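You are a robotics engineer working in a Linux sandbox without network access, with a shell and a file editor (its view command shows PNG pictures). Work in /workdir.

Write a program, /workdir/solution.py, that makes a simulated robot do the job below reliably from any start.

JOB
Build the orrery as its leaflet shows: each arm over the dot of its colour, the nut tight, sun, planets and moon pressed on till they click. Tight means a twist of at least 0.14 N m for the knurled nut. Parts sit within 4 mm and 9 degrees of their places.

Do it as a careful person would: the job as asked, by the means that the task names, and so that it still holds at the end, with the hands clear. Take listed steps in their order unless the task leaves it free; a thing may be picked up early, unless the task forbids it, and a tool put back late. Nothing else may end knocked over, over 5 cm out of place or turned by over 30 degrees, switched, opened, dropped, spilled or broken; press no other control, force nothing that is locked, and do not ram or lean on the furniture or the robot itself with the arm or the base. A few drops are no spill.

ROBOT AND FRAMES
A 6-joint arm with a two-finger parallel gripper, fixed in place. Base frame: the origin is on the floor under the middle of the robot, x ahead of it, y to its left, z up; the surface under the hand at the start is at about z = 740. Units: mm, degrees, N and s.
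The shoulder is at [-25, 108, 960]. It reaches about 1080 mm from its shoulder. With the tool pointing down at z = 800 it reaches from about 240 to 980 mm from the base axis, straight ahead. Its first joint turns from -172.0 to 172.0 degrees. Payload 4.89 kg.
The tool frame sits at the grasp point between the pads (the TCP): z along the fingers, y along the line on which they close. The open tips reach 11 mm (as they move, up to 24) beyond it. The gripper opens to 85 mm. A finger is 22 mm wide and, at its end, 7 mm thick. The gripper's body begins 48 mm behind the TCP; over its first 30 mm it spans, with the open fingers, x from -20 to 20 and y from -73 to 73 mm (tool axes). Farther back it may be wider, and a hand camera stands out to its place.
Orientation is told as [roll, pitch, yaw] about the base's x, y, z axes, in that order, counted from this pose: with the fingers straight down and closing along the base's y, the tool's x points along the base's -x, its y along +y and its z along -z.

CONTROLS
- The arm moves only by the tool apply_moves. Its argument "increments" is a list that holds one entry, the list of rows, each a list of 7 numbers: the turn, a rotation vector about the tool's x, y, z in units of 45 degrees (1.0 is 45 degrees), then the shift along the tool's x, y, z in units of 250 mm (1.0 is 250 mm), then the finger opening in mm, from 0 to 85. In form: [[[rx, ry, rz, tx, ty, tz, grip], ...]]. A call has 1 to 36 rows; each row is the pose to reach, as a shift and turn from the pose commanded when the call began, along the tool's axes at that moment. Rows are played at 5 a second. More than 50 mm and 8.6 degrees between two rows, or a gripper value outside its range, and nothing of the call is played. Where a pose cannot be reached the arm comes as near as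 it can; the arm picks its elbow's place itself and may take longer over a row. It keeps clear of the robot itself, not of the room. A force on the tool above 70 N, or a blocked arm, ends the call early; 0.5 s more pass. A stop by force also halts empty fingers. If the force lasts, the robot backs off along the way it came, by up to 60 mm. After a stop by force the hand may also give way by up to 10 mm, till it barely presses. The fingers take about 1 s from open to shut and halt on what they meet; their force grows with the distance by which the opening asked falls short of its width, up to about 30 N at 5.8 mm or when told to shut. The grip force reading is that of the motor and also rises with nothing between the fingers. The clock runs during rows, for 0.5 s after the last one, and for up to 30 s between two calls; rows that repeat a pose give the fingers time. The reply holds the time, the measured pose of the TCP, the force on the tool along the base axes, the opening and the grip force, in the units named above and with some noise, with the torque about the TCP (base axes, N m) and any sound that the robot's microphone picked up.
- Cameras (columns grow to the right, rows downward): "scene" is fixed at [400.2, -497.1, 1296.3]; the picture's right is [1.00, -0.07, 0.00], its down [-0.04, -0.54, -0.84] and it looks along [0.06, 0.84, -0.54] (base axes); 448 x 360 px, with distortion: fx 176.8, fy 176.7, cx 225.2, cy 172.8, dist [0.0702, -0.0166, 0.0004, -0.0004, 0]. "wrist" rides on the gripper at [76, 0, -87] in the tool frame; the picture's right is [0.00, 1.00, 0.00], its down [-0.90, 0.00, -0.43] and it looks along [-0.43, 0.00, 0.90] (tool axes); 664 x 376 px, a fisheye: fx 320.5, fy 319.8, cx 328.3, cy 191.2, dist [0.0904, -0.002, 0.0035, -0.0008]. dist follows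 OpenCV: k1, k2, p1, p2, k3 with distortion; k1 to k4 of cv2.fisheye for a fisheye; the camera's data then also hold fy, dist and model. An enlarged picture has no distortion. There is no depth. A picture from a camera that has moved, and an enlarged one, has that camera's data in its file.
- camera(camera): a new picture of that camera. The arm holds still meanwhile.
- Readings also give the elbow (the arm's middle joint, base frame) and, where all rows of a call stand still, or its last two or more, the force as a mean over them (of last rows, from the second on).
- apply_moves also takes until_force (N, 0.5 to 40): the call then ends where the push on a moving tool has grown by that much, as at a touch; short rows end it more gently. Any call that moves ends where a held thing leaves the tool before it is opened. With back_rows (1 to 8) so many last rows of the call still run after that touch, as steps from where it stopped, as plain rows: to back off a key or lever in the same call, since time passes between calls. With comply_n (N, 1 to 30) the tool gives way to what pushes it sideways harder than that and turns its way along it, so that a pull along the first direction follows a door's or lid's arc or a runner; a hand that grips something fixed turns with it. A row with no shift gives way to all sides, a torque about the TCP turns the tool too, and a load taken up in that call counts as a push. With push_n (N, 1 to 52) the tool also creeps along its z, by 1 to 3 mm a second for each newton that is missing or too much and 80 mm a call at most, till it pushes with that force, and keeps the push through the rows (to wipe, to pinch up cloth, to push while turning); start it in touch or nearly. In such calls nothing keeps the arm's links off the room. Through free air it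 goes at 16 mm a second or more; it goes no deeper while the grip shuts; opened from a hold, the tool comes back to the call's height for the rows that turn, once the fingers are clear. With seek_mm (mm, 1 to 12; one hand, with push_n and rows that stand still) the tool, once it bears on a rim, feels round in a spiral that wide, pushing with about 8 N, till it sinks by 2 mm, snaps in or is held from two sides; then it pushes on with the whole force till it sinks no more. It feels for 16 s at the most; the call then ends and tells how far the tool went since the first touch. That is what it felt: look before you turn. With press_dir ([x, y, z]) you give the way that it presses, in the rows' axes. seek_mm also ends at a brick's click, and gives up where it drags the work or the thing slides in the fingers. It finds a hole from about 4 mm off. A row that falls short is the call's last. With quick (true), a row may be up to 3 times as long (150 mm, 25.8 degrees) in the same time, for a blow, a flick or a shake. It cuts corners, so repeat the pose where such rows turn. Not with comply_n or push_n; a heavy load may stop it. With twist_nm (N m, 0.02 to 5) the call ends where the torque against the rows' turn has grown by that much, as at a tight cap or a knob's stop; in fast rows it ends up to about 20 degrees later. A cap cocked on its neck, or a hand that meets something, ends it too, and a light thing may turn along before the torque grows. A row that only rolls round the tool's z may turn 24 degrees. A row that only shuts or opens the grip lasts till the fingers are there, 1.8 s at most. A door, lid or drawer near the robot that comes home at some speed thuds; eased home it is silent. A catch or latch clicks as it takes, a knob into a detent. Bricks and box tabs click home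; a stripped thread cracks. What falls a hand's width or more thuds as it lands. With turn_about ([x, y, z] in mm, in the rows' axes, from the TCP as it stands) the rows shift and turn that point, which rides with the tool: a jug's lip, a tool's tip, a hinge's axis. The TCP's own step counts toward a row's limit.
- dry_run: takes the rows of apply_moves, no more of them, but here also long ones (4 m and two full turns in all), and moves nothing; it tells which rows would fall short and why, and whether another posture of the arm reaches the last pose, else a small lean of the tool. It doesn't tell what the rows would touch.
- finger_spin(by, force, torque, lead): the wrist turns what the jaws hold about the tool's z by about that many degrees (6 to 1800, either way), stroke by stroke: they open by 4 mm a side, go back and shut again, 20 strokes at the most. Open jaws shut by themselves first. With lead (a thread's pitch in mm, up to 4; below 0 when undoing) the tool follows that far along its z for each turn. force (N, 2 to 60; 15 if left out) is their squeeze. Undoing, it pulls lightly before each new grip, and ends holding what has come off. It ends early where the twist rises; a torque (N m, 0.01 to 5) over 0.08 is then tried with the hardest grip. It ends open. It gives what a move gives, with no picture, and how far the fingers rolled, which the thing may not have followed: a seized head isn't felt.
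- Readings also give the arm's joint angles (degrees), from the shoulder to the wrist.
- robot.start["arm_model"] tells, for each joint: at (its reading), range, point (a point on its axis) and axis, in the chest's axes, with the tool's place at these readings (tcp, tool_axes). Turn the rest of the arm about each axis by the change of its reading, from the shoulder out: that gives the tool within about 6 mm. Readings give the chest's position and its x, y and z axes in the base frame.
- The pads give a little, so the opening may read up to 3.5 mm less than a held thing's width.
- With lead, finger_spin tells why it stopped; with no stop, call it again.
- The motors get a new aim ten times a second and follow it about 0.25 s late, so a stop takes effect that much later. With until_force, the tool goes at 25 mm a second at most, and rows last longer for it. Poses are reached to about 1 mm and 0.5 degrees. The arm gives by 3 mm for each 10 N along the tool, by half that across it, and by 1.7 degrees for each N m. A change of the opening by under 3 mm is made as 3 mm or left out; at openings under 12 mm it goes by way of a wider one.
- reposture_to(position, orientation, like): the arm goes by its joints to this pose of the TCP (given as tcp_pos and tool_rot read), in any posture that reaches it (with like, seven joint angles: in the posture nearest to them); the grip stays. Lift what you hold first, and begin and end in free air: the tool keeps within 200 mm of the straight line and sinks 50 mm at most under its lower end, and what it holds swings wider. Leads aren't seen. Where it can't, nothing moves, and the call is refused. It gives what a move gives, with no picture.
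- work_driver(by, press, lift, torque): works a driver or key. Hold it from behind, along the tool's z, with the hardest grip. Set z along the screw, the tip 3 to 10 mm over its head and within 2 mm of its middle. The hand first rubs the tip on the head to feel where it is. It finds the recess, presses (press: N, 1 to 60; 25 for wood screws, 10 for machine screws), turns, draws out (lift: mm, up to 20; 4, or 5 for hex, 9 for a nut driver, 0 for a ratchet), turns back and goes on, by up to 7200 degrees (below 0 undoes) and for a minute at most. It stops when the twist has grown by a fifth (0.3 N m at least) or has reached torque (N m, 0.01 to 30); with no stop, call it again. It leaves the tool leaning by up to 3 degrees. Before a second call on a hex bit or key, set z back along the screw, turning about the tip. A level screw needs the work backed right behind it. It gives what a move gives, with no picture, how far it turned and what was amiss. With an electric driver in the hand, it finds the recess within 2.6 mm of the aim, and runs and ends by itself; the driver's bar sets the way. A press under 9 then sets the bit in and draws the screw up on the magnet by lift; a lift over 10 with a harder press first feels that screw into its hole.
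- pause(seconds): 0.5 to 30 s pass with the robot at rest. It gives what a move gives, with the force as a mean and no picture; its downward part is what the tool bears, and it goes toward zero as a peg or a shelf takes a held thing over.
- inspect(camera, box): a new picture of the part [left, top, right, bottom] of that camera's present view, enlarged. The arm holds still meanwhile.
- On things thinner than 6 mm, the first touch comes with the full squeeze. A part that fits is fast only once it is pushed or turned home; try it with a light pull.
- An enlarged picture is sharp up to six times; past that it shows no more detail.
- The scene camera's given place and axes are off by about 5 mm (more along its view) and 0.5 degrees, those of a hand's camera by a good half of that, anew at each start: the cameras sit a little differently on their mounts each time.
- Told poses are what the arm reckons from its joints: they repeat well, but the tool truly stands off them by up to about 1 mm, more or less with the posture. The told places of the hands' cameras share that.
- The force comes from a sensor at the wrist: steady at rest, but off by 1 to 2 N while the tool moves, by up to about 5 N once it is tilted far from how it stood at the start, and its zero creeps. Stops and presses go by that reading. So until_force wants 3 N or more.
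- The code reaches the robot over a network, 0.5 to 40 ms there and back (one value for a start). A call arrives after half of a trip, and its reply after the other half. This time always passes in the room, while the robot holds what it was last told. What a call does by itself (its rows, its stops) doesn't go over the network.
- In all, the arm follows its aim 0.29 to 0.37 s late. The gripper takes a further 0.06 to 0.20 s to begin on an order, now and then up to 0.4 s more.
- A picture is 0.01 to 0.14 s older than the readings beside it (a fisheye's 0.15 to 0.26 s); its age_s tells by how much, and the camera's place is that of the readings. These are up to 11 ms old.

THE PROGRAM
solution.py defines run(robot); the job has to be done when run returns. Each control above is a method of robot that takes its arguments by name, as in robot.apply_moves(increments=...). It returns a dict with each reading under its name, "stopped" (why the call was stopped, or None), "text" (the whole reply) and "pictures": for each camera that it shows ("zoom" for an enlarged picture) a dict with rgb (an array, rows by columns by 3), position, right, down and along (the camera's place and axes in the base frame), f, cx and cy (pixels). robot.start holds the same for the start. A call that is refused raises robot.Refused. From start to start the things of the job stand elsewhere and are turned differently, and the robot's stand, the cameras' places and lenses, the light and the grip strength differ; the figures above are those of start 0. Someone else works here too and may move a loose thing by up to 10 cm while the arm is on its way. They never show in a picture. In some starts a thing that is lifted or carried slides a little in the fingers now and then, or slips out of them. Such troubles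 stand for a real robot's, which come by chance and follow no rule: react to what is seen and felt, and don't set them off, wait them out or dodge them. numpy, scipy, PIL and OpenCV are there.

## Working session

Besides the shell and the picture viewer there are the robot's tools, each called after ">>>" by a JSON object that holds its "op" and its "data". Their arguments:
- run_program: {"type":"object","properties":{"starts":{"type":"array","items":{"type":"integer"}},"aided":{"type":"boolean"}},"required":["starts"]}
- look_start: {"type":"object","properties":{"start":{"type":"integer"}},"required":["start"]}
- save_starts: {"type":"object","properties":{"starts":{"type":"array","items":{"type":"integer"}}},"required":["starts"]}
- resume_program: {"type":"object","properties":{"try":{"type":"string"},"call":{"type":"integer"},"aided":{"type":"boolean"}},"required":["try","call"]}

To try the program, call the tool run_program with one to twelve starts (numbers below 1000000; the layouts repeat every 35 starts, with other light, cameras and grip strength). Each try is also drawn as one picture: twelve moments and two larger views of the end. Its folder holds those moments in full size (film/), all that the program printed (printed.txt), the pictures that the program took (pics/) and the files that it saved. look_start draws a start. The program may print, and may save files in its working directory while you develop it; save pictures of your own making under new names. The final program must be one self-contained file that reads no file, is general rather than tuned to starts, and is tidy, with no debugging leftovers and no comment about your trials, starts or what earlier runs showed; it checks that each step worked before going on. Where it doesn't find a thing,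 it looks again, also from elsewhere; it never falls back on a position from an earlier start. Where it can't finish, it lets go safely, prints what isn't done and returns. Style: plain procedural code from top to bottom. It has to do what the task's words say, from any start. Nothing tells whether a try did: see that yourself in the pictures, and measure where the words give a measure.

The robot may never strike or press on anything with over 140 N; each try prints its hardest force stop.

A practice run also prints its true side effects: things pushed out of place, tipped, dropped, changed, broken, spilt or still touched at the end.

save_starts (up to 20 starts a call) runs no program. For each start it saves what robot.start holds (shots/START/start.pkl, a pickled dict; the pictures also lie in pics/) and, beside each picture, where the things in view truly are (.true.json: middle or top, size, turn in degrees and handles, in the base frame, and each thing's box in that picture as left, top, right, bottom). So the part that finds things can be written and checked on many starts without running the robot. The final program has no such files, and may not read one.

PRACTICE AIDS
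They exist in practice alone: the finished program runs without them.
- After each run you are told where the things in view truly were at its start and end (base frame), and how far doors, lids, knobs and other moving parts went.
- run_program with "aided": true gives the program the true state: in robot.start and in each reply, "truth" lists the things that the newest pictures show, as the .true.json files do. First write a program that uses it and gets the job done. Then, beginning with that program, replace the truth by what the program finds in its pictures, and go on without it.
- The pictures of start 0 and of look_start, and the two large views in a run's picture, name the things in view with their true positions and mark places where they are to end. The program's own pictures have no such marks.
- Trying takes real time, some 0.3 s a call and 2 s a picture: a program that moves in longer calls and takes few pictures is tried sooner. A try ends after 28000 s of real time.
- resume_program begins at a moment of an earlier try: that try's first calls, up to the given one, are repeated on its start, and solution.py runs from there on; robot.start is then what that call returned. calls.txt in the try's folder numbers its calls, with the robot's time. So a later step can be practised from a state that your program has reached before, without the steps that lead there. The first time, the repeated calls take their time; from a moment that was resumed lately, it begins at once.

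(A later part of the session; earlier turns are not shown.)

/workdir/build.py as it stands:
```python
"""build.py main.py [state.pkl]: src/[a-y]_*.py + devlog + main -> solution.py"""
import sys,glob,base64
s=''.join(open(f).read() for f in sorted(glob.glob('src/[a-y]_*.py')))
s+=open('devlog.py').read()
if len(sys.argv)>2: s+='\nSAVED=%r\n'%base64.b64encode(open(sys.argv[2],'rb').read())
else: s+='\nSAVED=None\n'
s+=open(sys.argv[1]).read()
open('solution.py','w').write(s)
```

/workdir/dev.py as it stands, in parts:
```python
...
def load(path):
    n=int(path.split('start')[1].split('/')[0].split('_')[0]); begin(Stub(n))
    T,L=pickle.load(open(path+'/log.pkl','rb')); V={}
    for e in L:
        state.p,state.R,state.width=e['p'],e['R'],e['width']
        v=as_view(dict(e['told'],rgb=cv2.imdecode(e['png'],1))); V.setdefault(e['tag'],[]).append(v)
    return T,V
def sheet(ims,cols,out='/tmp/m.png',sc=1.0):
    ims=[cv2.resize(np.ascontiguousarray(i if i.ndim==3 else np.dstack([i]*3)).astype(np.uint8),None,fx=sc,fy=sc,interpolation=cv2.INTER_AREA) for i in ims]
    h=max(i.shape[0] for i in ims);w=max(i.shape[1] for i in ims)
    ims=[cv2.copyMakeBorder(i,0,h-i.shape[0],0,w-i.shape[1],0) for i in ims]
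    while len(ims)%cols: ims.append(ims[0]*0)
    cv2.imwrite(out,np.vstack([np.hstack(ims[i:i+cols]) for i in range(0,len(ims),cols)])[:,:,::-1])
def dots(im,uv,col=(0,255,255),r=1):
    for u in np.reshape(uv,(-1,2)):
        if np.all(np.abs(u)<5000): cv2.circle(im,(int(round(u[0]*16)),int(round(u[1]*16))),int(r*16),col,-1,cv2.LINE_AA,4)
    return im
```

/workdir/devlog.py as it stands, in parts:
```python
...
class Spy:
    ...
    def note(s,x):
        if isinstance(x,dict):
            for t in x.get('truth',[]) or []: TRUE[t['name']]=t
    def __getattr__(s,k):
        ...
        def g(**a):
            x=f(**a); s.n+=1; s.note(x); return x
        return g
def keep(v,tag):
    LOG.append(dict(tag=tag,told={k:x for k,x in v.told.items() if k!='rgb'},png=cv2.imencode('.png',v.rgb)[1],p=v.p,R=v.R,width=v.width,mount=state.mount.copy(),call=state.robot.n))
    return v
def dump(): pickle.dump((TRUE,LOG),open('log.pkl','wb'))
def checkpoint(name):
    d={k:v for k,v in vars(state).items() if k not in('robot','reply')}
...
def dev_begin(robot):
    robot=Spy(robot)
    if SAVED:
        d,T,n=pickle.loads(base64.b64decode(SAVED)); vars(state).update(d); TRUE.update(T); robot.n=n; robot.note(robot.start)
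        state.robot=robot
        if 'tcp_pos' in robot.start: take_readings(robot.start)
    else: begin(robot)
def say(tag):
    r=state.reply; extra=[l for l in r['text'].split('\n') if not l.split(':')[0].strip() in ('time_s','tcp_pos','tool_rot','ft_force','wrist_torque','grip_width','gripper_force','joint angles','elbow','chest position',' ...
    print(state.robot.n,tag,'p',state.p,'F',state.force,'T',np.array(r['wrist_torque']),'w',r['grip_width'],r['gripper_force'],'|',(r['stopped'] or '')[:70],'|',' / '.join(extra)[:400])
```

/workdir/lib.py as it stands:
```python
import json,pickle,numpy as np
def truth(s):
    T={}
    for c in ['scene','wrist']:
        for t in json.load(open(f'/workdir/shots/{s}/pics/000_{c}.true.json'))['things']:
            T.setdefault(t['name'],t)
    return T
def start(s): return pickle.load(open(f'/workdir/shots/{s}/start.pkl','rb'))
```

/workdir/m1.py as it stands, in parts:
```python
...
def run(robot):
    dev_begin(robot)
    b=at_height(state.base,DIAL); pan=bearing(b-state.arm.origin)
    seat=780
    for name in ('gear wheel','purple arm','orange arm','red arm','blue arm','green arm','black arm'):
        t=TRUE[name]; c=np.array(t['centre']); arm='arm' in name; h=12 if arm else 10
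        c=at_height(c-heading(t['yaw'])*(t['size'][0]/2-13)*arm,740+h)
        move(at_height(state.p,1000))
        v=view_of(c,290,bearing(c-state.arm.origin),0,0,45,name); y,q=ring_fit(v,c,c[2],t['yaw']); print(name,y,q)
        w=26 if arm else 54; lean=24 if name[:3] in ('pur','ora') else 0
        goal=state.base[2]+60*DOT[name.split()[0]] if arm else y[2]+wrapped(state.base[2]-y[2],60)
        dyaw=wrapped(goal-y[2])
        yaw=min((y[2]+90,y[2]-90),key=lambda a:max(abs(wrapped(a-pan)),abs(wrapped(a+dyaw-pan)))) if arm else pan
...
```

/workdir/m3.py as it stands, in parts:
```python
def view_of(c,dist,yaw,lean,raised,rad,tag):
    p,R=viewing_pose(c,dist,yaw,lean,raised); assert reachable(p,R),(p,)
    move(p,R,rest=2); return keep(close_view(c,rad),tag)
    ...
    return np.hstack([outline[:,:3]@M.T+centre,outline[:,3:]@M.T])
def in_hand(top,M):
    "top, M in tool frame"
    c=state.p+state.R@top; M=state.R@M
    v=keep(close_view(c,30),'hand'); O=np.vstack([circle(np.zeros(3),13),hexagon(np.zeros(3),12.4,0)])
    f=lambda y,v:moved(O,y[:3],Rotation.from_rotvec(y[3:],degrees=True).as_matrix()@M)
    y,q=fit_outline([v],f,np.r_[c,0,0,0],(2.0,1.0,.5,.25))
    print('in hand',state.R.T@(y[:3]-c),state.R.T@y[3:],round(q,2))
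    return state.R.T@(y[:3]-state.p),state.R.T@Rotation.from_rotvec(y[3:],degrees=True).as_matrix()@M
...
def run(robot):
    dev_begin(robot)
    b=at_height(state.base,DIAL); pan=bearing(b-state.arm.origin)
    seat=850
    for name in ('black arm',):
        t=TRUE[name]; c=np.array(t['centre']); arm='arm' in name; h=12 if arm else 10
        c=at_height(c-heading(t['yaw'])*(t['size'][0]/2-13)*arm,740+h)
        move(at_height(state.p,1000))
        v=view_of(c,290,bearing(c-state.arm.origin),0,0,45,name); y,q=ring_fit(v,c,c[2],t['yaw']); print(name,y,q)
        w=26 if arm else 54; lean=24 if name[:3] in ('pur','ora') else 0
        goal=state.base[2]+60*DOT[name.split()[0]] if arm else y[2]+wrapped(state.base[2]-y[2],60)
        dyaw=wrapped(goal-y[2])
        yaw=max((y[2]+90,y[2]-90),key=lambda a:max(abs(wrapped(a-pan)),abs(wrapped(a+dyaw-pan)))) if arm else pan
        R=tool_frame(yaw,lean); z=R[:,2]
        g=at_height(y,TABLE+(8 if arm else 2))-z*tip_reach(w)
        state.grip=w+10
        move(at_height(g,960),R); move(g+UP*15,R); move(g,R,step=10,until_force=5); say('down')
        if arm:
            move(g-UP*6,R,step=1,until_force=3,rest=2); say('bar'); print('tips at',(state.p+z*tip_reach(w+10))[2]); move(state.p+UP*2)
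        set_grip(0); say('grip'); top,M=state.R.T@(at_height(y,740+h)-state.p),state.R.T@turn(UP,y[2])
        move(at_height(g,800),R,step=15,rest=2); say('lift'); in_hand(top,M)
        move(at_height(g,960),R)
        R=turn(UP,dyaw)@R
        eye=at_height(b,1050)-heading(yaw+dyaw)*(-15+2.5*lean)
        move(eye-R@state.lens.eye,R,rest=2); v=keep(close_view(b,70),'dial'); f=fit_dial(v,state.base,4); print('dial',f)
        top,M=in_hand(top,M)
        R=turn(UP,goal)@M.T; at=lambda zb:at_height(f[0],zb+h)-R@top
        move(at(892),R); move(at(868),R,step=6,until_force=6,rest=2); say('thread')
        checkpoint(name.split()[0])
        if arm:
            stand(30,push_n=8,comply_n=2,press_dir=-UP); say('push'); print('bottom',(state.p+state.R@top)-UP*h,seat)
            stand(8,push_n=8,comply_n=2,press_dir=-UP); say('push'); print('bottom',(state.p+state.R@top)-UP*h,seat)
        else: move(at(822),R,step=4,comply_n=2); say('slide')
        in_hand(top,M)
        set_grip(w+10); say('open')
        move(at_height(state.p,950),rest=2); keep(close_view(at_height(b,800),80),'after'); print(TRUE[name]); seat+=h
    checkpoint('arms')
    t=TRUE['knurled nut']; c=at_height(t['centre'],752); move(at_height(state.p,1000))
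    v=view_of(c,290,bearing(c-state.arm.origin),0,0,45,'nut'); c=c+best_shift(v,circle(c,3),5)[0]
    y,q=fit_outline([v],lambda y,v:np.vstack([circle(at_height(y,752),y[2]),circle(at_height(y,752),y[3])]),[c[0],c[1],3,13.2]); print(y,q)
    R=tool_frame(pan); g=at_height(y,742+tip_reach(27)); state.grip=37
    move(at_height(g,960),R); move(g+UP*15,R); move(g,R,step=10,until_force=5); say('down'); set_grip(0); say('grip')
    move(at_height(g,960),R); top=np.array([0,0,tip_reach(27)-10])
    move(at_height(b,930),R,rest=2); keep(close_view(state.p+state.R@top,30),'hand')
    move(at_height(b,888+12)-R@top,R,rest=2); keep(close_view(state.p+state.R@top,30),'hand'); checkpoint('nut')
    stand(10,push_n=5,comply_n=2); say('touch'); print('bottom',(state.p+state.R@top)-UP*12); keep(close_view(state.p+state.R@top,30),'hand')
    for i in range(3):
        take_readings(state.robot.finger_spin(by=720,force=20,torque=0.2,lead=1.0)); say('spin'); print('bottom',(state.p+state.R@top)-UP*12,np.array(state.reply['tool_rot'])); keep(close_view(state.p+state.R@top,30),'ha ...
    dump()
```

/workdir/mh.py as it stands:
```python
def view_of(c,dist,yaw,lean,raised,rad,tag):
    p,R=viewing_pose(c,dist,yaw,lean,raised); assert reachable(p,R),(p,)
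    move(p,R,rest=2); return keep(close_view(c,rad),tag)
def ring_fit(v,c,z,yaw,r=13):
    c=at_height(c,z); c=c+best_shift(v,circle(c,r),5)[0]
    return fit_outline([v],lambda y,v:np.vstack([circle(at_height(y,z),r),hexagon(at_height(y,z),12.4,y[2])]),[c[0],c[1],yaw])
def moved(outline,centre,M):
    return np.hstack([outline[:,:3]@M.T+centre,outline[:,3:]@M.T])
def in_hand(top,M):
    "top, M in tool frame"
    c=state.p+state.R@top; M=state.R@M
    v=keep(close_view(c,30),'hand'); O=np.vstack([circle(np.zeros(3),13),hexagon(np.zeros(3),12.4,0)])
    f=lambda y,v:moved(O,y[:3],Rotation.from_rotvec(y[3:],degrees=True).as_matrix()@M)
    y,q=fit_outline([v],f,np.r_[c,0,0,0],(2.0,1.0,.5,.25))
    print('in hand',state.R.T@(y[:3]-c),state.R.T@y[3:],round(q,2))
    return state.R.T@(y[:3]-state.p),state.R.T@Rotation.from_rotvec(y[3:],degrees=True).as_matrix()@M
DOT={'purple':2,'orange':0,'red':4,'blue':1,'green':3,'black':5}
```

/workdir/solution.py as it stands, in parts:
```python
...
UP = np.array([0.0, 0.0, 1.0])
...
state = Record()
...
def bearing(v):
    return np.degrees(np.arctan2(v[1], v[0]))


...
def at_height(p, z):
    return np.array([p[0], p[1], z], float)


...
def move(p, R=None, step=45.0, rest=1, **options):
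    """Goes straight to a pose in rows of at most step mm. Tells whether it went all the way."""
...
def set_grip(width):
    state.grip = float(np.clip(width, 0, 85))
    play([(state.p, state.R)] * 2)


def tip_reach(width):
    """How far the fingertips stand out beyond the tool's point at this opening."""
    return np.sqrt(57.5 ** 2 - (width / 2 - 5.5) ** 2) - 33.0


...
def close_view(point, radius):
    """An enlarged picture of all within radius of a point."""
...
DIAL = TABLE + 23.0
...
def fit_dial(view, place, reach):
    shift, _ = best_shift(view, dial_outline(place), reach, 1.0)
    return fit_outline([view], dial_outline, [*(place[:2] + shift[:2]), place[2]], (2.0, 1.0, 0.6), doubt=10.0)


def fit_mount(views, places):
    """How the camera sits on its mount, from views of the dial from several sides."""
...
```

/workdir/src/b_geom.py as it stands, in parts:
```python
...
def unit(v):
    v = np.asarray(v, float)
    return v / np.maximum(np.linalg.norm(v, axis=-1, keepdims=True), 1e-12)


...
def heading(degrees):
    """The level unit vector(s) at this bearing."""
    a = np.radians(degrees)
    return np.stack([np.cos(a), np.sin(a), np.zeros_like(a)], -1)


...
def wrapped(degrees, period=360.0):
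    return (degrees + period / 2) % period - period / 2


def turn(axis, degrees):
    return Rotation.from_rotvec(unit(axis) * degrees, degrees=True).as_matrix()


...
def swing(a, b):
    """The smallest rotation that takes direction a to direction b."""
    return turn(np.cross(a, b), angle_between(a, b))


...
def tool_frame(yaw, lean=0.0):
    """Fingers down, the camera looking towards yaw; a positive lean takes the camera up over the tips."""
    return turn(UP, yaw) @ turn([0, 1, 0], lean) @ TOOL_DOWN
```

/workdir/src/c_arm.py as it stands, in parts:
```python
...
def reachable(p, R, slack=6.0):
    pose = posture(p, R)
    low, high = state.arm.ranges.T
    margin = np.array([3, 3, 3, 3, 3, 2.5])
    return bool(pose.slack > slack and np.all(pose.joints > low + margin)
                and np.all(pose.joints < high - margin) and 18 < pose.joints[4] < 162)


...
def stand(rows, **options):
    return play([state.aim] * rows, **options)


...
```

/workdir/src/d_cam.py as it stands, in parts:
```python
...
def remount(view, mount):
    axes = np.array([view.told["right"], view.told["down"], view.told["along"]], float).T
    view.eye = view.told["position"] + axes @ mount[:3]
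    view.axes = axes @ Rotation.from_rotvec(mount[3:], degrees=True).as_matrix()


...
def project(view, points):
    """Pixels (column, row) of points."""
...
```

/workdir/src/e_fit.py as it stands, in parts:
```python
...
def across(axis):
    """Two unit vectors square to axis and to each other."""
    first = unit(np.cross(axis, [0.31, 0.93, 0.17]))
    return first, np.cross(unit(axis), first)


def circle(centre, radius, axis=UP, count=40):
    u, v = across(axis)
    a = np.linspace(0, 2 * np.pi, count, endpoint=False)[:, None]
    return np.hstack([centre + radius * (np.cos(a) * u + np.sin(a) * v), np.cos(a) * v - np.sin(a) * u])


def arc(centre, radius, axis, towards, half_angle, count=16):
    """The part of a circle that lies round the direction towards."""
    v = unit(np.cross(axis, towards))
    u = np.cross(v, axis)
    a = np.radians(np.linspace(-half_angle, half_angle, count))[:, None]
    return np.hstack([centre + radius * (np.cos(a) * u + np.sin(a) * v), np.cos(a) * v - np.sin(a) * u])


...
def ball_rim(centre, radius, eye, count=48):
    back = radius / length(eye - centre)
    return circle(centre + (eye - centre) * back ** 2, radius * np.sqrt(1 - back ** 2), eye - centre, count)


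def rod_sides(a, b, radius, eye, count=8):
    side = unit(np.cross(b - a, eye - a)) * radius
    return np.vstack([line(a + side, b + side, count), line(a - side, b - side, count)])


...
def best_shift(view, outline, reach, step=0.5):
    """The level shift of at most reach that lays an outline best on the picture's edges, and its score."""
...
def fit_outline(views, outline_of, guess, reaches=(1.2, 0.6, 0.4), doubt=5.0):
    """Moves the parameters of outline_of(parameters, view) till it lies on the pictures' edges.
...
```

View /workdir/runs/015_start3/film.png

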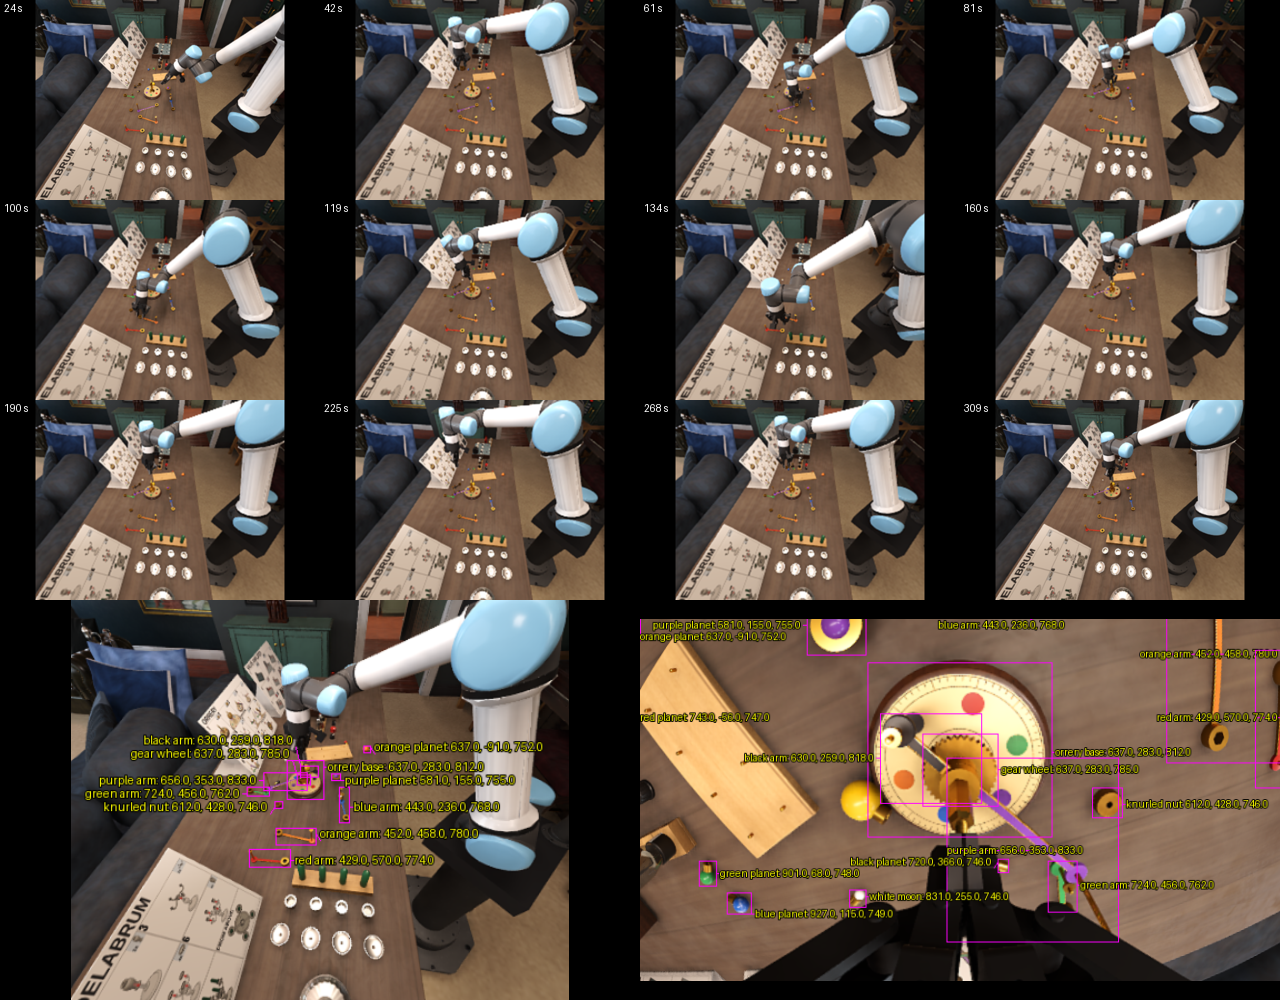

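```bash
cd /workdir && python3 - <<'E'
s=open('/workdir/devlog.py').read()
s=s.replace("x=f(**a); s.n+=1; s.note(x); return x","x=f(**a); s.n+=1; s.note(x)\n            if isinstance(x,dict):\n                if x.get('stopped') and 'as much as was asked' not in x['stopped']: print('!!',s.n,x['stopped'][:150])\n                for l in x.get('text','').split('\\n'):\n                    if 'sound' in l or 'hear' in l or 'click' in l: print('!!',s.n,l[:150],[k for k in x if 'sound' in k or 'hear' in k])\n            return x")
open('/workdir/devlog.py','w').write(s)
s=open('/workdir/m3.py').read()
s=s.replace("('black arm',)","('gear wheel','purple arm','orange arm','red arm','blue arm','green arm','black arm')").replace("seat=850","seat=780").replace("yaw=max(","yaw=(max if name[:3]=='bla' else min)(")
s=s.replace("    b=at_height(state.base,DIAL); pan","""    t=TRUE['orrery base']; b=at_height(t['centre'],DIAL); pan=bearing(b-state.arm.origin)
    move(at_height(state.p,1120))
    views=[view_of(b,d,pan+y,l,r,80,'base') for y,l,d,r in ((0,-5,290,0),(110,0,290,0),(-110,0,290,0),(0,-5,400,0),(60,0,300,20))]
    fits=[fit_dial(v,np.r_[b[:2],t['yaw']],8) for v in views]
    state.base,state.mount,rms=fit_mount(views,[f[0] for f in fits]); print(state.base,state.mount,rms)
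    b=at_height(state.base,DIAL); pan""")
s=s.replace("""        if arm:
            move(g-UP*6,R,step=1,until_force=3,rest=2); say('bar'); print('tips at',(state.p+z*tip_reach(w+10))[2]); move(state.p+UP*2)
""","").replace("(8 if arm else 2)","(5.2 if arm else 2)").replace("say('down')","").replace("say('grip'); top","top").replace("say('lift'); in_hand(top,M)","").replace("; say('thread')","").replace("say('push'); print('bottom',(state.p+state.R@top)-UP*h,seat)\n            stand(8","stand(8").replace("        in_hand(top,M)\n        set_grip(w+10); say('open')","        set_grip(w+10)").replace("keep(close_view(at_height(b,800),80),'after'); print(TRUE[name]); ","")
s=s.replace("; set_grip(0); say('grip')\n","set_grip(0); say('grip')\n")
open('/workdir/m3.py','w').write(s)
E
python3 build.py m3.py && python3 -c "import ast;ast.parse(open('solution.py').read())"; sed -n '/^def run/,$p' m3.py | cut -c1-200
```

```text
def run(robot):
    dev_begin(robot)
    t=TRUE['orrery base']; b=at_height(t['centre'],DIAL); pan=bearing(b-state.arm.origin)
    move(at_height(state.p,1120))
    views=[view_of(b,d,pan+y,l,r,80,'base') for y,l,d,r in ((0,-5,290,0),(110,0,290,0),(-110,0,290,0),(0,-5,400,0),(60,0,300,20))]
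    fits=[fit_dial(v,np.r_[b[:2],t['yaw']],8) for v in views]
    state.base,state.mount,rms=fit_mount(views,[f[0] for f in fits]); print(state.base,state.mount,rms)
    b=at_height(state.base,DIAL); pan=bearing(b-state.arm.origin)
    seat=780
    for name in ('gear wheel','purple arm','orange arm','red arm','blue arm','green arm','black arm'):
        t=TRUE[name]; c=np.array(t['centre']); arm='arm' in name; h=12 if arm else 10
        c=at_height(c-heading(t['yaw'])*(t['size'][0]/2-13)*arm,740+h)
        move(at_height(state.p,1000))
        v=view_of(c,290,bearing(c-state.arm.origin),0,0,45,name); y,q=ring_fit(v,c,c[2],t['yaw']); print(name,y,q)
        w=26 if arm else 54; lean=24 if name[:3] in ('pur','ora') else 0
        goal=state.base[2]+60*DOT[name.split()[0]] if arm else y[2]+wrapped(state.base[2]-y[2],60)
        dyaw=wrapped(goal-y[2])
        yaw=(max if name[:3]=='bla' else min)((y[2]+90,y[2]-90),key=lambda a:max(abs(wrapped(a-pan)),abs(wrapped(a+dyaw-pan)))) if arm else pan
        R=tool_frame(yaw,lean); z=R[:,2]
        g=at_height(y,TABLE+(5.2 if arm else 2))-z*tip_reach(w)
        state.grip=w+10
        move(at_height(g,960),R); move(g+UP*15,R); move(g,R,step=10,until_force=5); 
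        set_grip(0); top,M=state.R.T@(at_height(y,740+h)-state.p),state.R.T@turn(UP,y[2])
        move(at_height(g,800),R,step=15,rest=2); 
        move(at_height(g,960),R)
        R=turn(UP,dyaw)@R
        eye=at_height(b,1050)-heading(yaw+dyaw)*(-15+2.5*lean)
        move(eye-R@state.lens.eye,R,rest=2); v=keep(close_view(b,70),'dial'); f=fit_dial(v,state.base,4); print('dial',f)
        top,M=in_hand(top,M)
        R=turn(UP,goal)@M.T; at=lambda zb:at_height(f[0],zb+h)-R@top
        move(at(892),R); move(at(868),R,step=6,until_force=6,rest=2)
        checkpoint(name.split()[0])
        if arm:
            stand(30,push_n=8,comply_n=2,press_dir=-UP); stand(8,push_n=8,comply_n=2,press_dir=-UP); say('push'); print('bottom',(state.p+state.R@top)-UP*h,seat)
        else: move(at(822),R,step=4,comply_n=2); say('slide')
        set_grip(w+10)
        move(at_height(state.p,950),rest=2); seat+=h
    checkpoint('arms')
    t=TRUE['knurled nut']; c=at_height(t['centre'],752); move(at_height(state.p,1000))
    v=view_of(c,290,bearing(c-state.arm.origin),0,0,45,'nut'); c=c+best_shift(v,circle(c,3),5)[0]
    y,q=fit_outline([v],lambda y,v:np.vstack([circle(at_height(y,752),y[2]),circle(at_height(y,752),y[3])]),[c[0],c[1],3,13.2]); print(y,q)
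    R=tool_frame(pan); g=at_height(y,742+tip_reach(27)); state.grip=37
    move(at_height(g,960),R); move(g+UP*15,R); move(g,R,step=10,until_force=5); set_grip(0); say('grip')
    move(at_height(g,960),R); top=np.array([0,0,tip_reach(27)-10])
    move(at_height(b,930),R,rest=2); keep(close_view(state.p+state.R@top,30),'hand')
    move(at_height(b,888+12)-R@top,R,rest=2); keep(close_view(state.p+state.R@top,30),'hand'); checkpoint('nut')
    stand(10,push_n=5,comply_n=2); say('touch'); print('bottom',(state.p+state.R@top)-UP*12); keep(close_view(state.p+state.R@top,30),'hand')
    for i in range(3):
        take_readings(state.robot.finger_spin(by=720,force=20,torque=0.2,lead=1.0)); say('spin'); print('bottom',(state.p+state.R@top)-UP*12,np.array(state.reply['tool_rot'])); keep(close_view(state.p
    dump()
```

>>> {"op": "run_program", "data": {"starts": [3], "aided": true}}

```text
start 3: the program ran to its end; ended at 443 s after 156 calls; force stops 0; side effects: none; picture: runs/016_start3/film.png
truly, at the start (base frame, mm): orrery base middle [637.0, 283.0, 812.0], turned -45.0 degrees; gear wheel middle [686.0, -115.0, 745.0], turned -147.0 degrees; purple arm middle [524.0, 403.0, 786.0], turned 72.0 degrees; orange arm middle [442.0, 460.0, 780.0], turned -149.0 degrees; red arm middle [429.0, 570.0, 774.0], turned 45.0 degrees; blue arm middle [443.0, 236.0, 768.0], turned -32.0 degrees; green arm middle [724.0, 456.0, 762.0], turned -140.0 degrees; black arm middle [789.0, 335.0, 756.0], turned 97.0 degrees; purple planet middle [581.0, 155.0, 755.0], turned -75.0 degrees; orange planet middle [637.0, -91.0, 752.0], turned -58.0 degrees; red planet middle [743.0, -56.0, 747.0], turned 82.0 degrees; blue planet middle [927.0, 115.0,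 749.0], turned -172.0 degrees; white moon middle [831.0, 255.0, 746.0], turned -103.0 degrees; black planet middle [720.0, 366.0, 746.0], turned 3.0 degrees; knurled nut middle [586.0, 513.0, 746.0], turned -38.0 degrees; yellow sun middle [707.0, 229.0, 758.0], turned 177.0 degrees
truly, at the end (base frame, mm): orrery base middle [637.0, 284.0, 812.0], turned -45.0 degrees; gear wheel middle [637.0, 283.0, 785.0], turned -164.0 degrees; purple arm middle [656.0, 351.0, 836.0], turned 74.0 degrees; orange arm middle [678.0, 239.0, 840.0], turned -47.0 degrees; red arm middle [589.0, 270.0, 848.0], turned -165.0 degrees; blue arm middle [691.0, 297.0, 852.0], turned 15.0 degrees; green arm middle [613.0, 308.0, 860.0], turned 135.0 degrees; black arm middle [789.0, 335.0, 756.0], turned 97.0 degrees; purple planet middle [581.0, 155.0, 755.0], turned -75.0 degrees; orange planet middle [637.0, -91.0, 752.0], turned -58.0 degrees; red planet middle [743.0, -56.0, 747.0], turned 82.0 degrees; blue planet middle [927.0, 115.0, 749.0], turned -172.0 degrees; white moon middle [831.0, 255.0, 746.0], turned -103.0 degrees; green planet middle [901.0, 68.0, 748.0], turned 99.0 degrees; black planet middle [720.0, 366.0, 746.0], turned 3.0 degrees; knurled nut middle [637.0, 284.0, 869.0], turned -40.0 degrees
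ckpoint red call 78
80 push p [636.4 283.9 843.3] F [-1.   -0.49  7.02] T [-0.02  0.09  0.01] w 26.0 25.6 |  | 
bottom [636.79 282.75 813.39] 814
blue arm [395.92 265.06 -31.78] 0.9714285714285714
dial (array([636.15, 283.58, -45.48]), np.float64(0.84375))
in hand [0.32 0.22 0.48] [-0.11  0.09 -0.25] 1.0
checkpoint blue call 96
98 push p [636.3 283.9 855.1] F [ 0.64 -2.16  6.85] T [-0.03  0.07  0.01] w 26.0 25.7 |  | 
bottom [636.49 283.21 825.42] 826
green arm [ 749.17  476.83 -139.97] 1.0
dial (array([636.54, 283.49, -45.44]), np.float64(0.7604166666666666))
in hand [ 0.42 -0.12  0.77] [-0.06 -0.12 -0.  ] 1.0
checkpoint green call 114
116 push p [636.2 283.1 867.3] F [ 0.48 -0.77  7.21] T [ 0.03 -0.05  0.01] w 26.0 26.1 |  | 
bottom [636.04 283.25 837.33] 838
black arm [791.96 310.71  96.94] 0.9428571428571428
dial (array([636.36, 283.74, -45.43]), np.float64(0.7395833333333334))
in hand [-1.57  2.08 -0.71] [ 0.06  0.22 -0.  ] 0.07
checkpoint black call 132
134 push p [633.6 281.1 908.8] F [-1.47 -0.48  7.67] T [0.03 0.07 0.03] w 0.0 20.8 |  | 
bottom [636.37 283.37 863.52] 850
checkpoint arms call 136
[585.54 512.7    3.28  12.5 ] 1.0
143 grip p [585.  512.6 765.9] F [0.35 0.29 0.43] T [-0.08  0.04  0.02] w 26.8 25.8 |  | 
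checkpoint nut call 148
149 touch p [635.9 283.2 894.9] F [-0.09 -0.19 -0.28] T [-0.06  0.03  0.  ] w 26.8 26.0 |  | 
bottom [635.81 283.21 868.96]
151 spin p [637.1 283.6 893.3] F [-0.02 -0.06  0.18] T [ 0.   -0.01  0.03] w 40.8 0.1 |  | fingers rolled: 720.0 / strokes: 6
bottom [636.99 283.71 867.36] [ 0.6  0.2 25.6]
{'name': 'knurled nut', 'centre': [637.0, 284.0, 873.0], 'size': [27.0, 27.0, 12.0], 'yaw': -40.0, 'tilt': 0, 'foot_top_z': [867.0, 879.0]}
153 spin p [636.8 283.2 892.3] F [ 0.01 -0.36  0.16] T [0.01 0.02 0.01] w 40.8 0.0 |  | fingers rolled: 720.0 / strokes: 6
bottom [636.6  283.35 866.36] [ 0.9  0.5 25.4]
{'name': 'knurled nut', 'centre': [637.0, 284.0, 871.0], 'size': [27.0, 27.0, 12.0], 'yaw': -42.0, 'tilt': 0, 'foot_top_z': [865.0, 877.0]}
!! 155 the twist at the wrist rose to the torque asked for
155 spin p [637.  283.4 891.2] F [ 0.13 -0.09  0.05] T [0.01 0.01 0.02] w 40.3 0.1 | the twist at the wrist rose to the torque asked for | fingers rolled: 700.0 / strokes: 7 / stopped: the twist at the wrist rose to the torque asked for
bottom [636.74 283.6  865.26] [ 1.3  0.4 35. ]
{'name': 'knurled nut', 'centre': [637.0, 284.0, 869.0], 'size': [27.0, 27.0, 12.0], 'yaw': -40.0, 'tilt': 0, 'foot_top_z': [863.0, 875.0]}
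```

```bash
cd /workdir && cat > t_pl.py <<'E'
from dev import *
MOUNT=pickle.load(open('mount.pkl','rb'))
D={'yellow sun':(18,8,27),'orange planet':(15,6,24),'blue planet':(10.5,6,19.5),'green planet':(10,6,19),'red planet':(8,6,17),'black planet':(7,6,16),'white moon':(6,6,15)}
def axis_of(y): return heading(y[0])*np.cos(np.radians(y[1]))+UP*np.sin(np.radians(y[1]))
def shape(y,v):
    c=y[:3]; a=axis_of(y[3:5]); r,s,L=y[5:8]; e=c+a*L
    rim=ball_rim(c,r,v.eye); rim=rim[unit(rim[:,:3]-c)@a<np.cos(np.arcsin(min(1,s/r))+0.45) if False else np.argsort(unit(rim[:,:3]-c)@a)[:30]]
    return np.vstack([rim,rod_sides(e-a*7,e-a*1,s,v.eye),arc(e,s,a,v.eye-e,70)])
ims=[]
for n in (2,3,7,13,24):
    T,V=load(f'runs/011_start{n}')
    for v in sum(V.values(),[]): remount(v,MOUNT[n])
    for name,(r,s,L) in D.items():
        if name not in V: continue
        t=T[name]; c=np.array(t['centre']); vs=V[name]; best=None
        for yaw in range(0,360,10):
            for el in ((t['tilt']-90),):
                a=axis_of([yaw,el]); b=c-a*((L+r)/2-r)
                sc=sum(best_shift(v,shape(np.r_[b,yaw,el,r,s,L],v),2,1)[1] for v in vs)
                if best is None or sc>best[0]: best=sc,np.r_[b,yaw,el,r,s,L]
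        y,q=fit_outline(vs,shape,best[1],(2,1.2,.6,.4),doubt=np.array([5,5,5,20,20,5,5,5]))
        print(n,name,y,round(q,2),t['tilt'],t['yaw'])
        if n==3: ims+=[dots(v.rgb.copy(),project(v,shape(y,v)[:,:3]))[130:530,130:530] for v in vs]
sheet(ims,6,sc=0.66)
E
python3 t_pl.py
```

```text
2 yellow sun [691.41 182.53 765.81 221.87 -29.59  17.98   7.3   28.16] 0.67 64 127.0
2 orange planet [756.64 122.82 765.54 320.57 -12.94  15.02   5.94  24.21] 0.43 77 -127.0
2 blue planet [681.28 433.23 749.46 180.79 -14.28  10.46   5.81  19.94] 0.58 76 93.0
2 green planet [813.5  292.5  748.34  40.03 -13.4    9.97   5.87  19.63] 0.99 78 -50.0
2 red planet [736.51 280.64 747.04  80.42  -7.83   7.94   5.94  17.54] 1.0 82 -10.0
2 black planet [635.86  30.11 745.98 258.14  -5.65   6.8    5.95  16.52] 0.73 85 166.0
2 white moon [746.62 342.77 745.12  18.9   -2.2    5.98   5.87  15.48] 1.0 88 -71.0
3 yellow sun [706.79 223.47 756.51  87.38  15.59  17.9    7.91  27.58] 0.94 105 177.0
3 orange planet [637.34 -86.65 753.25 260.35 -21.53  14.94   5.98  24.62] 1.0 69 -58.0
3 blue planet [926.06 119.56 749.64 279.69 -14.18  10.55   5.84  19.76] 0.74 76 -172.0
3 green planet [905.39  68.79 748.79 188.76 -13.35   9.96   5.92  19.53] 0.92 78 99.0
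3 red planet [747.62 -56.37 746.75 172.03  -8.28   7.96   5.95  17.57] 0.94 82 82.0
3 black planet [720.29 361.06 746.85  91.57  -5.42   6.83   5.89  16.45] 0.92 85 3.0
3 white moon [825.88 255.59 745.75 349.82  -2.06   6.15   5.85  14.97] 0.51 88 -103.0
7 yellow sun [527.31 276.32 756.48 340.66 -12.98  17.91   7.95  27.62] 0.96 77 -109.0
7 orange planet [678.22 476.81 753.03  80.27 -12.98  14.96   5.9   24.69] 1.0 77 -10.0
7 blue planet [803.91 258.9  749.87  72.2   18.93  10.41   5.97  19.66] 0.71 110 -16.0
7 green planet [760.28 280.26 748.64 291.63 -11.72   9.82   5.89  19.74] 0.7 78 24.0
7 red planet [580.78 183.72 747.44  61.03  -8.25   8.08   5.93  17.23] 0.52 82 -25.0
7 black planet [539.57 647.23 745.93 180.74  -5.56   6.27   5.94  16.95] 0.81 85 93.0
7 white moon [814.39 400.58 744.98  51.54  -2.32   5.99   5.9   15.45] 0.81 88 -36.0
13 yellow sun [604.37 174.86 755.67 236.88 -12.87  17.94   7.78  27.63] 0.85 77 146.0
13 orange planet [978.49  66.61 753.48 259.03 -10.28  14.94   5.93  24.03] 0.7 77 171.0
13 blue planet [785.53 400.8  748.73   0.51 -14.24  10.08   5.91  20.47] 0.59 76 -86.0
13 green planet [805.5   24.8  748.78 129.79 -12.04   9.87   5.88  19.11] 0.55 78 36.0
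13 red planet [1084.52   96.68  747.52  289.53   -6.58    7.95    6.08   17.47] 0.81 84 -142.0
13 black planet [879.1  378.47 746.27  80.76  -5.29   6.86   5.89  16.43] 0.94 85 -8.0
13 white moon [851.24 234.83 745.2  310.5   -1.97   5.9    5.88  15.51] 0.65 88 -136.0
24 yellow sun [800.29 281.56 765.21 144.49 -21.79  18.66   8.1   26.82] 0.65 70 68.0
24 orange planet [708.3   -3.97 753.55 257.45 -13.13  14.94   5.97  24.59] 1.0 77 167.0
24 blue planet [729.65 -47.48 749.85 168.07 -14.37  10.4    5.98  20.11] 0.98 76 78.0
24 green planet [799.44 -44.19 749.18 277.93 -12.72   9.94   5.97  19.52] 0.98 78 -173.0
24 red planet [853.63 117.8  747.16 280.38  -8.3    7.94   6.05  17.64] 0.98 82 -170.0
24 black planet [996.88  68.01 756.49  -5.09 -90.29   6.81   5.88  16.6 ] 0.99 0 -120.0
24 white moon [914.82 221.09 744.97 298.99  -2.7    5.96   5.82  15.2 ] 0.56 88 -154.0
```

```bash
cd /workdir
cat > m4.py <<'E'
exec_marker=0
BALL={'yellow sun':(18,8),'orange planet':(15,6),'blue planet':(10.5,6),'green planet':(10,6),'red planet':(8,6),'black planet':(7,6),'white moon':(6,6)}
def shape(name,c,a,v):
    r,s=BALL[name]; e=c+a*(r+9.6)
    o=np.vstack([rod_sides(e-a*8,e-a*1,s,v.eye),arc(e,s,a,(v.eye-e)*np.sign(1e-9+1),80),arc(e,s,a,e-v.eye,80)])
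    rim=ball_rim(c,r,v.eye); return np.vstack([rim,o])
def fit_planet(name,vs,c,a,doubt=5):
    u,w=across(a); f=lambda y,v:shape(name,y[:3],unit(a+(u*y[3]+w*y[4])/57.3),v)
    y,q=fit_outline(vs,f,np.r_[c,0,0],(2,1.2,.6,.4),doubt=np.array([doubt]*3+[15,15]))
    return y[:3],unit(a+(u*y[3]+w*y[4])/57.3),q
def look(name,c,a):
    az=bearing(c-state.arm.origin); move(at_height(state.p,max(state.p[2],930)))
    vs=[view_of(c,270,az+s,0,0,45,name) for s in (45,-45)]
    sh=best_shift(vs[0],shape(name,c,a,vs[0]),5)[0]
    c,a,q=fit_planet(name,vs,c+sh,a); print('look',name,c,a,round(q,2),TRUE[name]['tilt']); return c,a
def pick(name,c,a,R,u,v):
    r=BALL[name][0]; w=2*r
    g=c+R[:,2]*(u-tip_reach(w))+R[:,0]*(11-v); state.grip=w+10
    move(at_height(g,930),R); move(g+UP*12,R); move(g,R,step=6,until_force=5); set_grip(0); say('grip')
    hc,ha=state.R.T@(c-state.p),state.R.T@a
    move(g+UP*60,R,step=20,rest=2)
    vw=keep(close_view(state.p+state.R@hc,32),'hand'); c2,a2,q=fit_planet(name,[vw],state.p+state.R@hc,state.R@ha,2)
    print('in hand',hc,state.R.T@(c2-state.p),ha,state.R.T@a2,round(q,2),TRUE[name]['tilt'])
    return state.R.T@(c2-state.p),state.R.T@a2
def put(name,hc,R,c):
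    g=c-R@hc; move(at_height(state.p,930)); move(at_height(g,930),R); move(g+UP*8,R); move(g-UP*3,R,step=2,until_force=3,rest=2); say('put'); print(state.p+state.R@hc-c)
    keep(close_view(state.p+state.R@hc,32),'hand')
    set_grip(2*BALL[name][0]+10); move(state.p-state.R[:,2]*30,step=15); move(at_height(state.p,930))
def run(robot):
    dev_begin(robot)
    t=TRUE['orrery base']; b=at_height(t['centre'],DIAL); pan=bearing(b-state.arm.origin)
    move(at_height(state.p,1120))
    views=[view_of(b,d,pan+y,l,r,80,'base') for y,l,d,r in ((0,-5,290,0),(110,0,290,0),(-110,0,290,0),(0,-5,400,0),(60,0,300,20))]
    fits=[fit_dial(v,np.r_[b[:2],t['yaw']],8) for v in views]
    state.base,state.mount,rms=fit_mount(views,[f[0] for f in fits]); print(state.base,state.mount,rms)
    S=np.array([560,30,0.])
    for name,c,yaw,el,arm,rad in (('white moon',[825.9,255.6,745.5],350,-2,'blue arm',116),('orange planet',[637.3,-86.7,753.3],260,-21,'orange arm',123),('red planet',[747.6,-56.4,747],172,-8,'red arm',103)):
      try:
        r=BALL[name][0]; L=r+9.6
        a=heading(yaw)*np.cos(np.radians(el))+UP*np.sin(np.radians(el)); c,a=look(name,np.array(c),a)
        yaw=bearing(a)+180*(abs(wrapped(bearing(a)-pan))>90)
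        hc,ha=pick(name,c,a,tool_frame(yaw),0.9*r-1.5,11)
        R=turn(UP,0-bearing(state.R@ha))@state.R; a=R@ha; c=at_height(S,740+.9*r); put(name,hc,R,c)
        c,a=look(name,c,a); phi=38; lean=90-phi+np.degrees(np.arcsin(a[2])); l=np.radians(lean)
        u=(c[2]-741.3)/(np.cos(l)+np.sin(l)); print('lean',lean,'u',u)
        R=tool_frame(bearing(a)+180,lean)
        if not reachable(c,R): R=tool_frame(bearing(a)-180,lean)
        hc,ha=pick(name,c,a,R,u,u)
        R=tool_frame(0,-phi); R=swing(R@ha,-UP)@R; c=at_height(S,740+L); put(name,hc,R,c)
        c,a=look(name,c,-UP)
        hc,ha=pick(name,c,a,tool_frame(0),min(r,8),11)
        t=TRUE[arm]; hub=np.array(t['centre'])-heading(t['yaw'])*(t['size'][0]/2-13); pin=at_height(hub+heading(t['yaw'])*rad,t['foot_top_z'][1])
        R=tool_frame(10); R=swing(R@ha,-UP)@R; move(at_height(state.p,950))
        vs=[]
        for dy in (-50,50):
            R2=turn(UP,dy)@R; move(pin+UP*(L+50)-R2@hc,R2,rest=2); vs.append(keep(close_view(pin-UP*8,25),'pin'))
        f=lambda y,v:np.vstack([circle(y[:3]-UP*y[3],y[4]),rod_sides(y[:3]-UP*1.5,y[:3]-UP*6,y[5],v.eye,6),circle(y[:3],y[6],count=12)])
        y0=np.r_[pin,9,6,2,1.2]; y0[:3]+=best_shift(vs[0],f(y0,vs[0]),5)[0]
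        y,q=fit_outline(vs,f,y0,(1.5,1,.6,.3)); print('pin',pin,y,q); pin=y[:3]
        move(pin+UP*(L+3)-R@hc,R,rest=2); keep(close_view(pin,25),'press')
        for n in (3,6,10,15,20,30):
            stand(8,push_n=n,comply_n=2); say(f'push{n}'); print('end-pin',state.p+state.R@(hc+ha*L)-pin)
            if n in(3,30): keep(close_view(pin,25),'press')
        set_grip(2*r+10); move(state.p+UP*50,rest=2); keep(close_view(pin,30),'done'); print(TRUE[name])
      except Exception as e:
        import traceback; traceback.print_exc()
    dump()
E
cat mh.py m4.py > /tmp/m4.py; python3 build.py /tmp/m4.py
```

```text
(no output)
```

>>> {"op": "run_program", "data": {"starts": [3], "aided": true}}

```text
start 3: the program ran to its end; ended at 356 s after 212 calls; force stops 0; side effects: none; picture: runs/017_start3/film.png
truly, at the start (base frame, mm): orrery base middle [637.0, 283.0, 812.0], turned -45.0 degrees; gear wheel middle [686.0, -115.0, 745.0], turned -147.0 degrees; purple arm middle [524.0, 403.0, 786.0], turned 72.0 degrees; orange arm middle [442.0, 460.0, 780.0], turned -149.0 degrees; red arm middle [429.0, 570.0, 774.0], turned 45.0 degrees; blue arm middle [443.0, 236.0, 768.0], turned -32.0 degrees; green arm middle [724.0, 456.0, 762.0], turned -140.0 degrees; black arm middle [789.0, 335.0, 756.0], turned 97.0 degrees; purple planet middle [581.0, 155.0, 755.0], turned -75.0 degrees; orange planet middle [637.0, -91.0, 752.0], turned -58.0 degrees; red planet middle [743.0, -56.0, 747.0], turned 82.0 degrees; blue planet middle [927.0, 115.0, 749.0], turned -172.0 degrees; white moon middle [831.0, 255.0, 746.0], turned -103.0 degrees; black planet middle [720.0, 366.0, 746.0], turned 3.0 degrees; knurled nut middle [586.0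, 513.0, 746.0], turned -38.0 degrees; yellow sun middle [707.0, 229.0, 758.0], turned 177.0 degrees
truly, at the end (base frame, mm): orrery base middle [637.0, 283.0, 812.0], turned -45.0 degrees; gear wheel middle [686.0, -115.0, 745.0], turned -147.0 degrees; purple arm middle [524.0, 403.0, 786.0], turned 72.0 degrees; orange arm middle [442.0, 461.0, 780.0], turned -149.0 degrees; red arm middle [429.0, 570.0, 774.0], turned 45.0 degrees; blue arm middle [443.0, 236.0, 768.0], turned -32.0 degrees; green arm middle [724.0, 456.0, 762.0], turned -140.0 degrees; black arm middle [789.0, 335.0, 756.0], turned 97.0 degrees; purple planet middle [581.0, 155.0, 755.0], turned -75.0 degrees; orange planet middle [511.0, -10.0, 753.0], turned 104.0 degrees; red planet middle [466.0, 607.0, 812.0], turned 100.0 degrees; blue planet middle [927.0, 115.0, 749.0], turned -172.0 degrees; green planet middle [901.0, 68.0, 748.0], turned 99.0 degrees; black planet middle [720.0, 366.0, 746.0], turned 3.0 degrees; knurled nut middle [586.0, 513.0, 746.0], turned -38.0 degrees; yellow sun middle [707.0, 229.0, 758.0], turned 177.0 degrees
5 843. ] F [-1.73 -0.92 19.01] T [0.05 0.06 0.02] w 0.0 15.6 |  | 
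end-pin [ -0.09   0.47 -17.53]
141 push30 p [388.1 427.4 842.9] F [-1.93 -0.83 28.7 ] T [0.07 0.05 0.01] w 0.0 16.2 |  | 
end-pin [  0.07   0.49 -17.62]
{'name': 'orange planet', 'centre': [511.0, -10.0, 753.0], 'size': [30.0, 29.0, 39.0], 'yaw': 104.0, 'tilt': 77, 'foot_top_z': [729.0, 777.0]}
look red planet [747.61 -56.41 746.92] [-0.98  0.14 -0.14] 0.83 82
154 grip p [748.  -56.  765.6] F [ 0.24 -0.13  0.23] T [0.01 0.03 0.03] w 16.1 25.6 |  | 
in hand [ 0.33 -0.43 18.68] [ 0.5   0.25 19.35] [ 0.99 -0.    0.14] [ 0.99 -0.01  0.13] 0.87 82
160 put p [559.1  30.4 766.1] F [-0.1  0.   0.8] T [-0.02  0.01  0.01] w 15.1 25.8 | stopped in row 7: the force on the tool changed by as much as was aske | 
[-0.44  0.25 -0.45]
look red planet [559.78  28.77 746.78] [ 0.98  0.15 -0.14] 0.88 82
lean 43.79832740148349 u 3.876962751828481
173 grip p [550.7  27.3 766.5] F [-1.12  0.7  -0.33] T [-0.09 -0.17 -0.05] w 16.1 25.7 |  | 
in hand [-7.08 -0.03 20.57] [-5.81  0.37 21.24] [0.61 0.   0.79] [0.58 0.01 0.81] 0.89 82
179 put p [543.8  29.9 770.7] F [-0.8  0.7  0. ] T [-0.12 -0.15 -0.04] w 16.1 25.7 | stopped in row 7: the force on the tool changed by as much as was aske | 
[ 0.94  0.12 -0.73]
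look red planet [559.77  29.82 756.9 ] [ 0. -0. -1.] 0.81 0
192 grip p [560.1  30.2 773.5] F [-0.04 -0.13  0.54] T [0.03 0.02 0.02] w 15.6 25.9 |  | 
in hand [ 0.35 -0.41 16.6 ] [ 0.45  0.16 17.63] [-0. -0.  1.] [-0. -0.  1.] 0.85 0
pin [466.48 607.48 808.  ] [466.   607.32 808.4    9.58   5.95   1.87   1.45] 0.6640625
202 push3 p [466.7 607.2 838.6] F [ 0.19 -0.08  0.34] T [0.   0.02 0.03] w 15.6 25.5 |  | 
end-pin [ 0.19 -0.   -5.02]
204 push6 p [466.8 607.4 834.2] F [-0.18 -0.45  4.54] T [0.   0.03 0.03] w 15.6 25.2 |  | 
end-pin [ 0.39  0.34 -9.42]
205 push10 p [466.9 607.5 834.1] F [-0.56 -0.84  9.44] T [-0.02  0.05  0.03] w 15.6 26.1 |  | 
end-pin [ 0.49  0.44 -9.52]
206 push15 p [466.9 607.5 834. ] F [-0.85 -0.95 14.09] T [-0.05  0.07  0.02] w 15.6 25.6 |  | 
end-pin [ 0.55  0.45 -9.62]
!! 207 heard: snap ['heard']
207 push20 p [466.6 607.1 832.3] F [-1.3  -0.66 18.3 ] T [-0.01  0.03  0.04] w 15.6 26.2 |  | heard: snap
end-pin [  0.29   0.18 -11.32]
208 push30 p [466.5 607.4 814.6] F [ 0.05  0.98 19.13] T [0.   0.05 0.03] w 15.1 26.0 |  | 
end-pin [  0.19   0.48 -29.02]
{'name': 'red planet', 'centre': [466.0, 607.0, 812.0], 'size': [16.0, 15.0, 25.0], 'yaw': 100.0, 'tilt': 0, 'foot_top_z': [800.0, 825.0]}
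```

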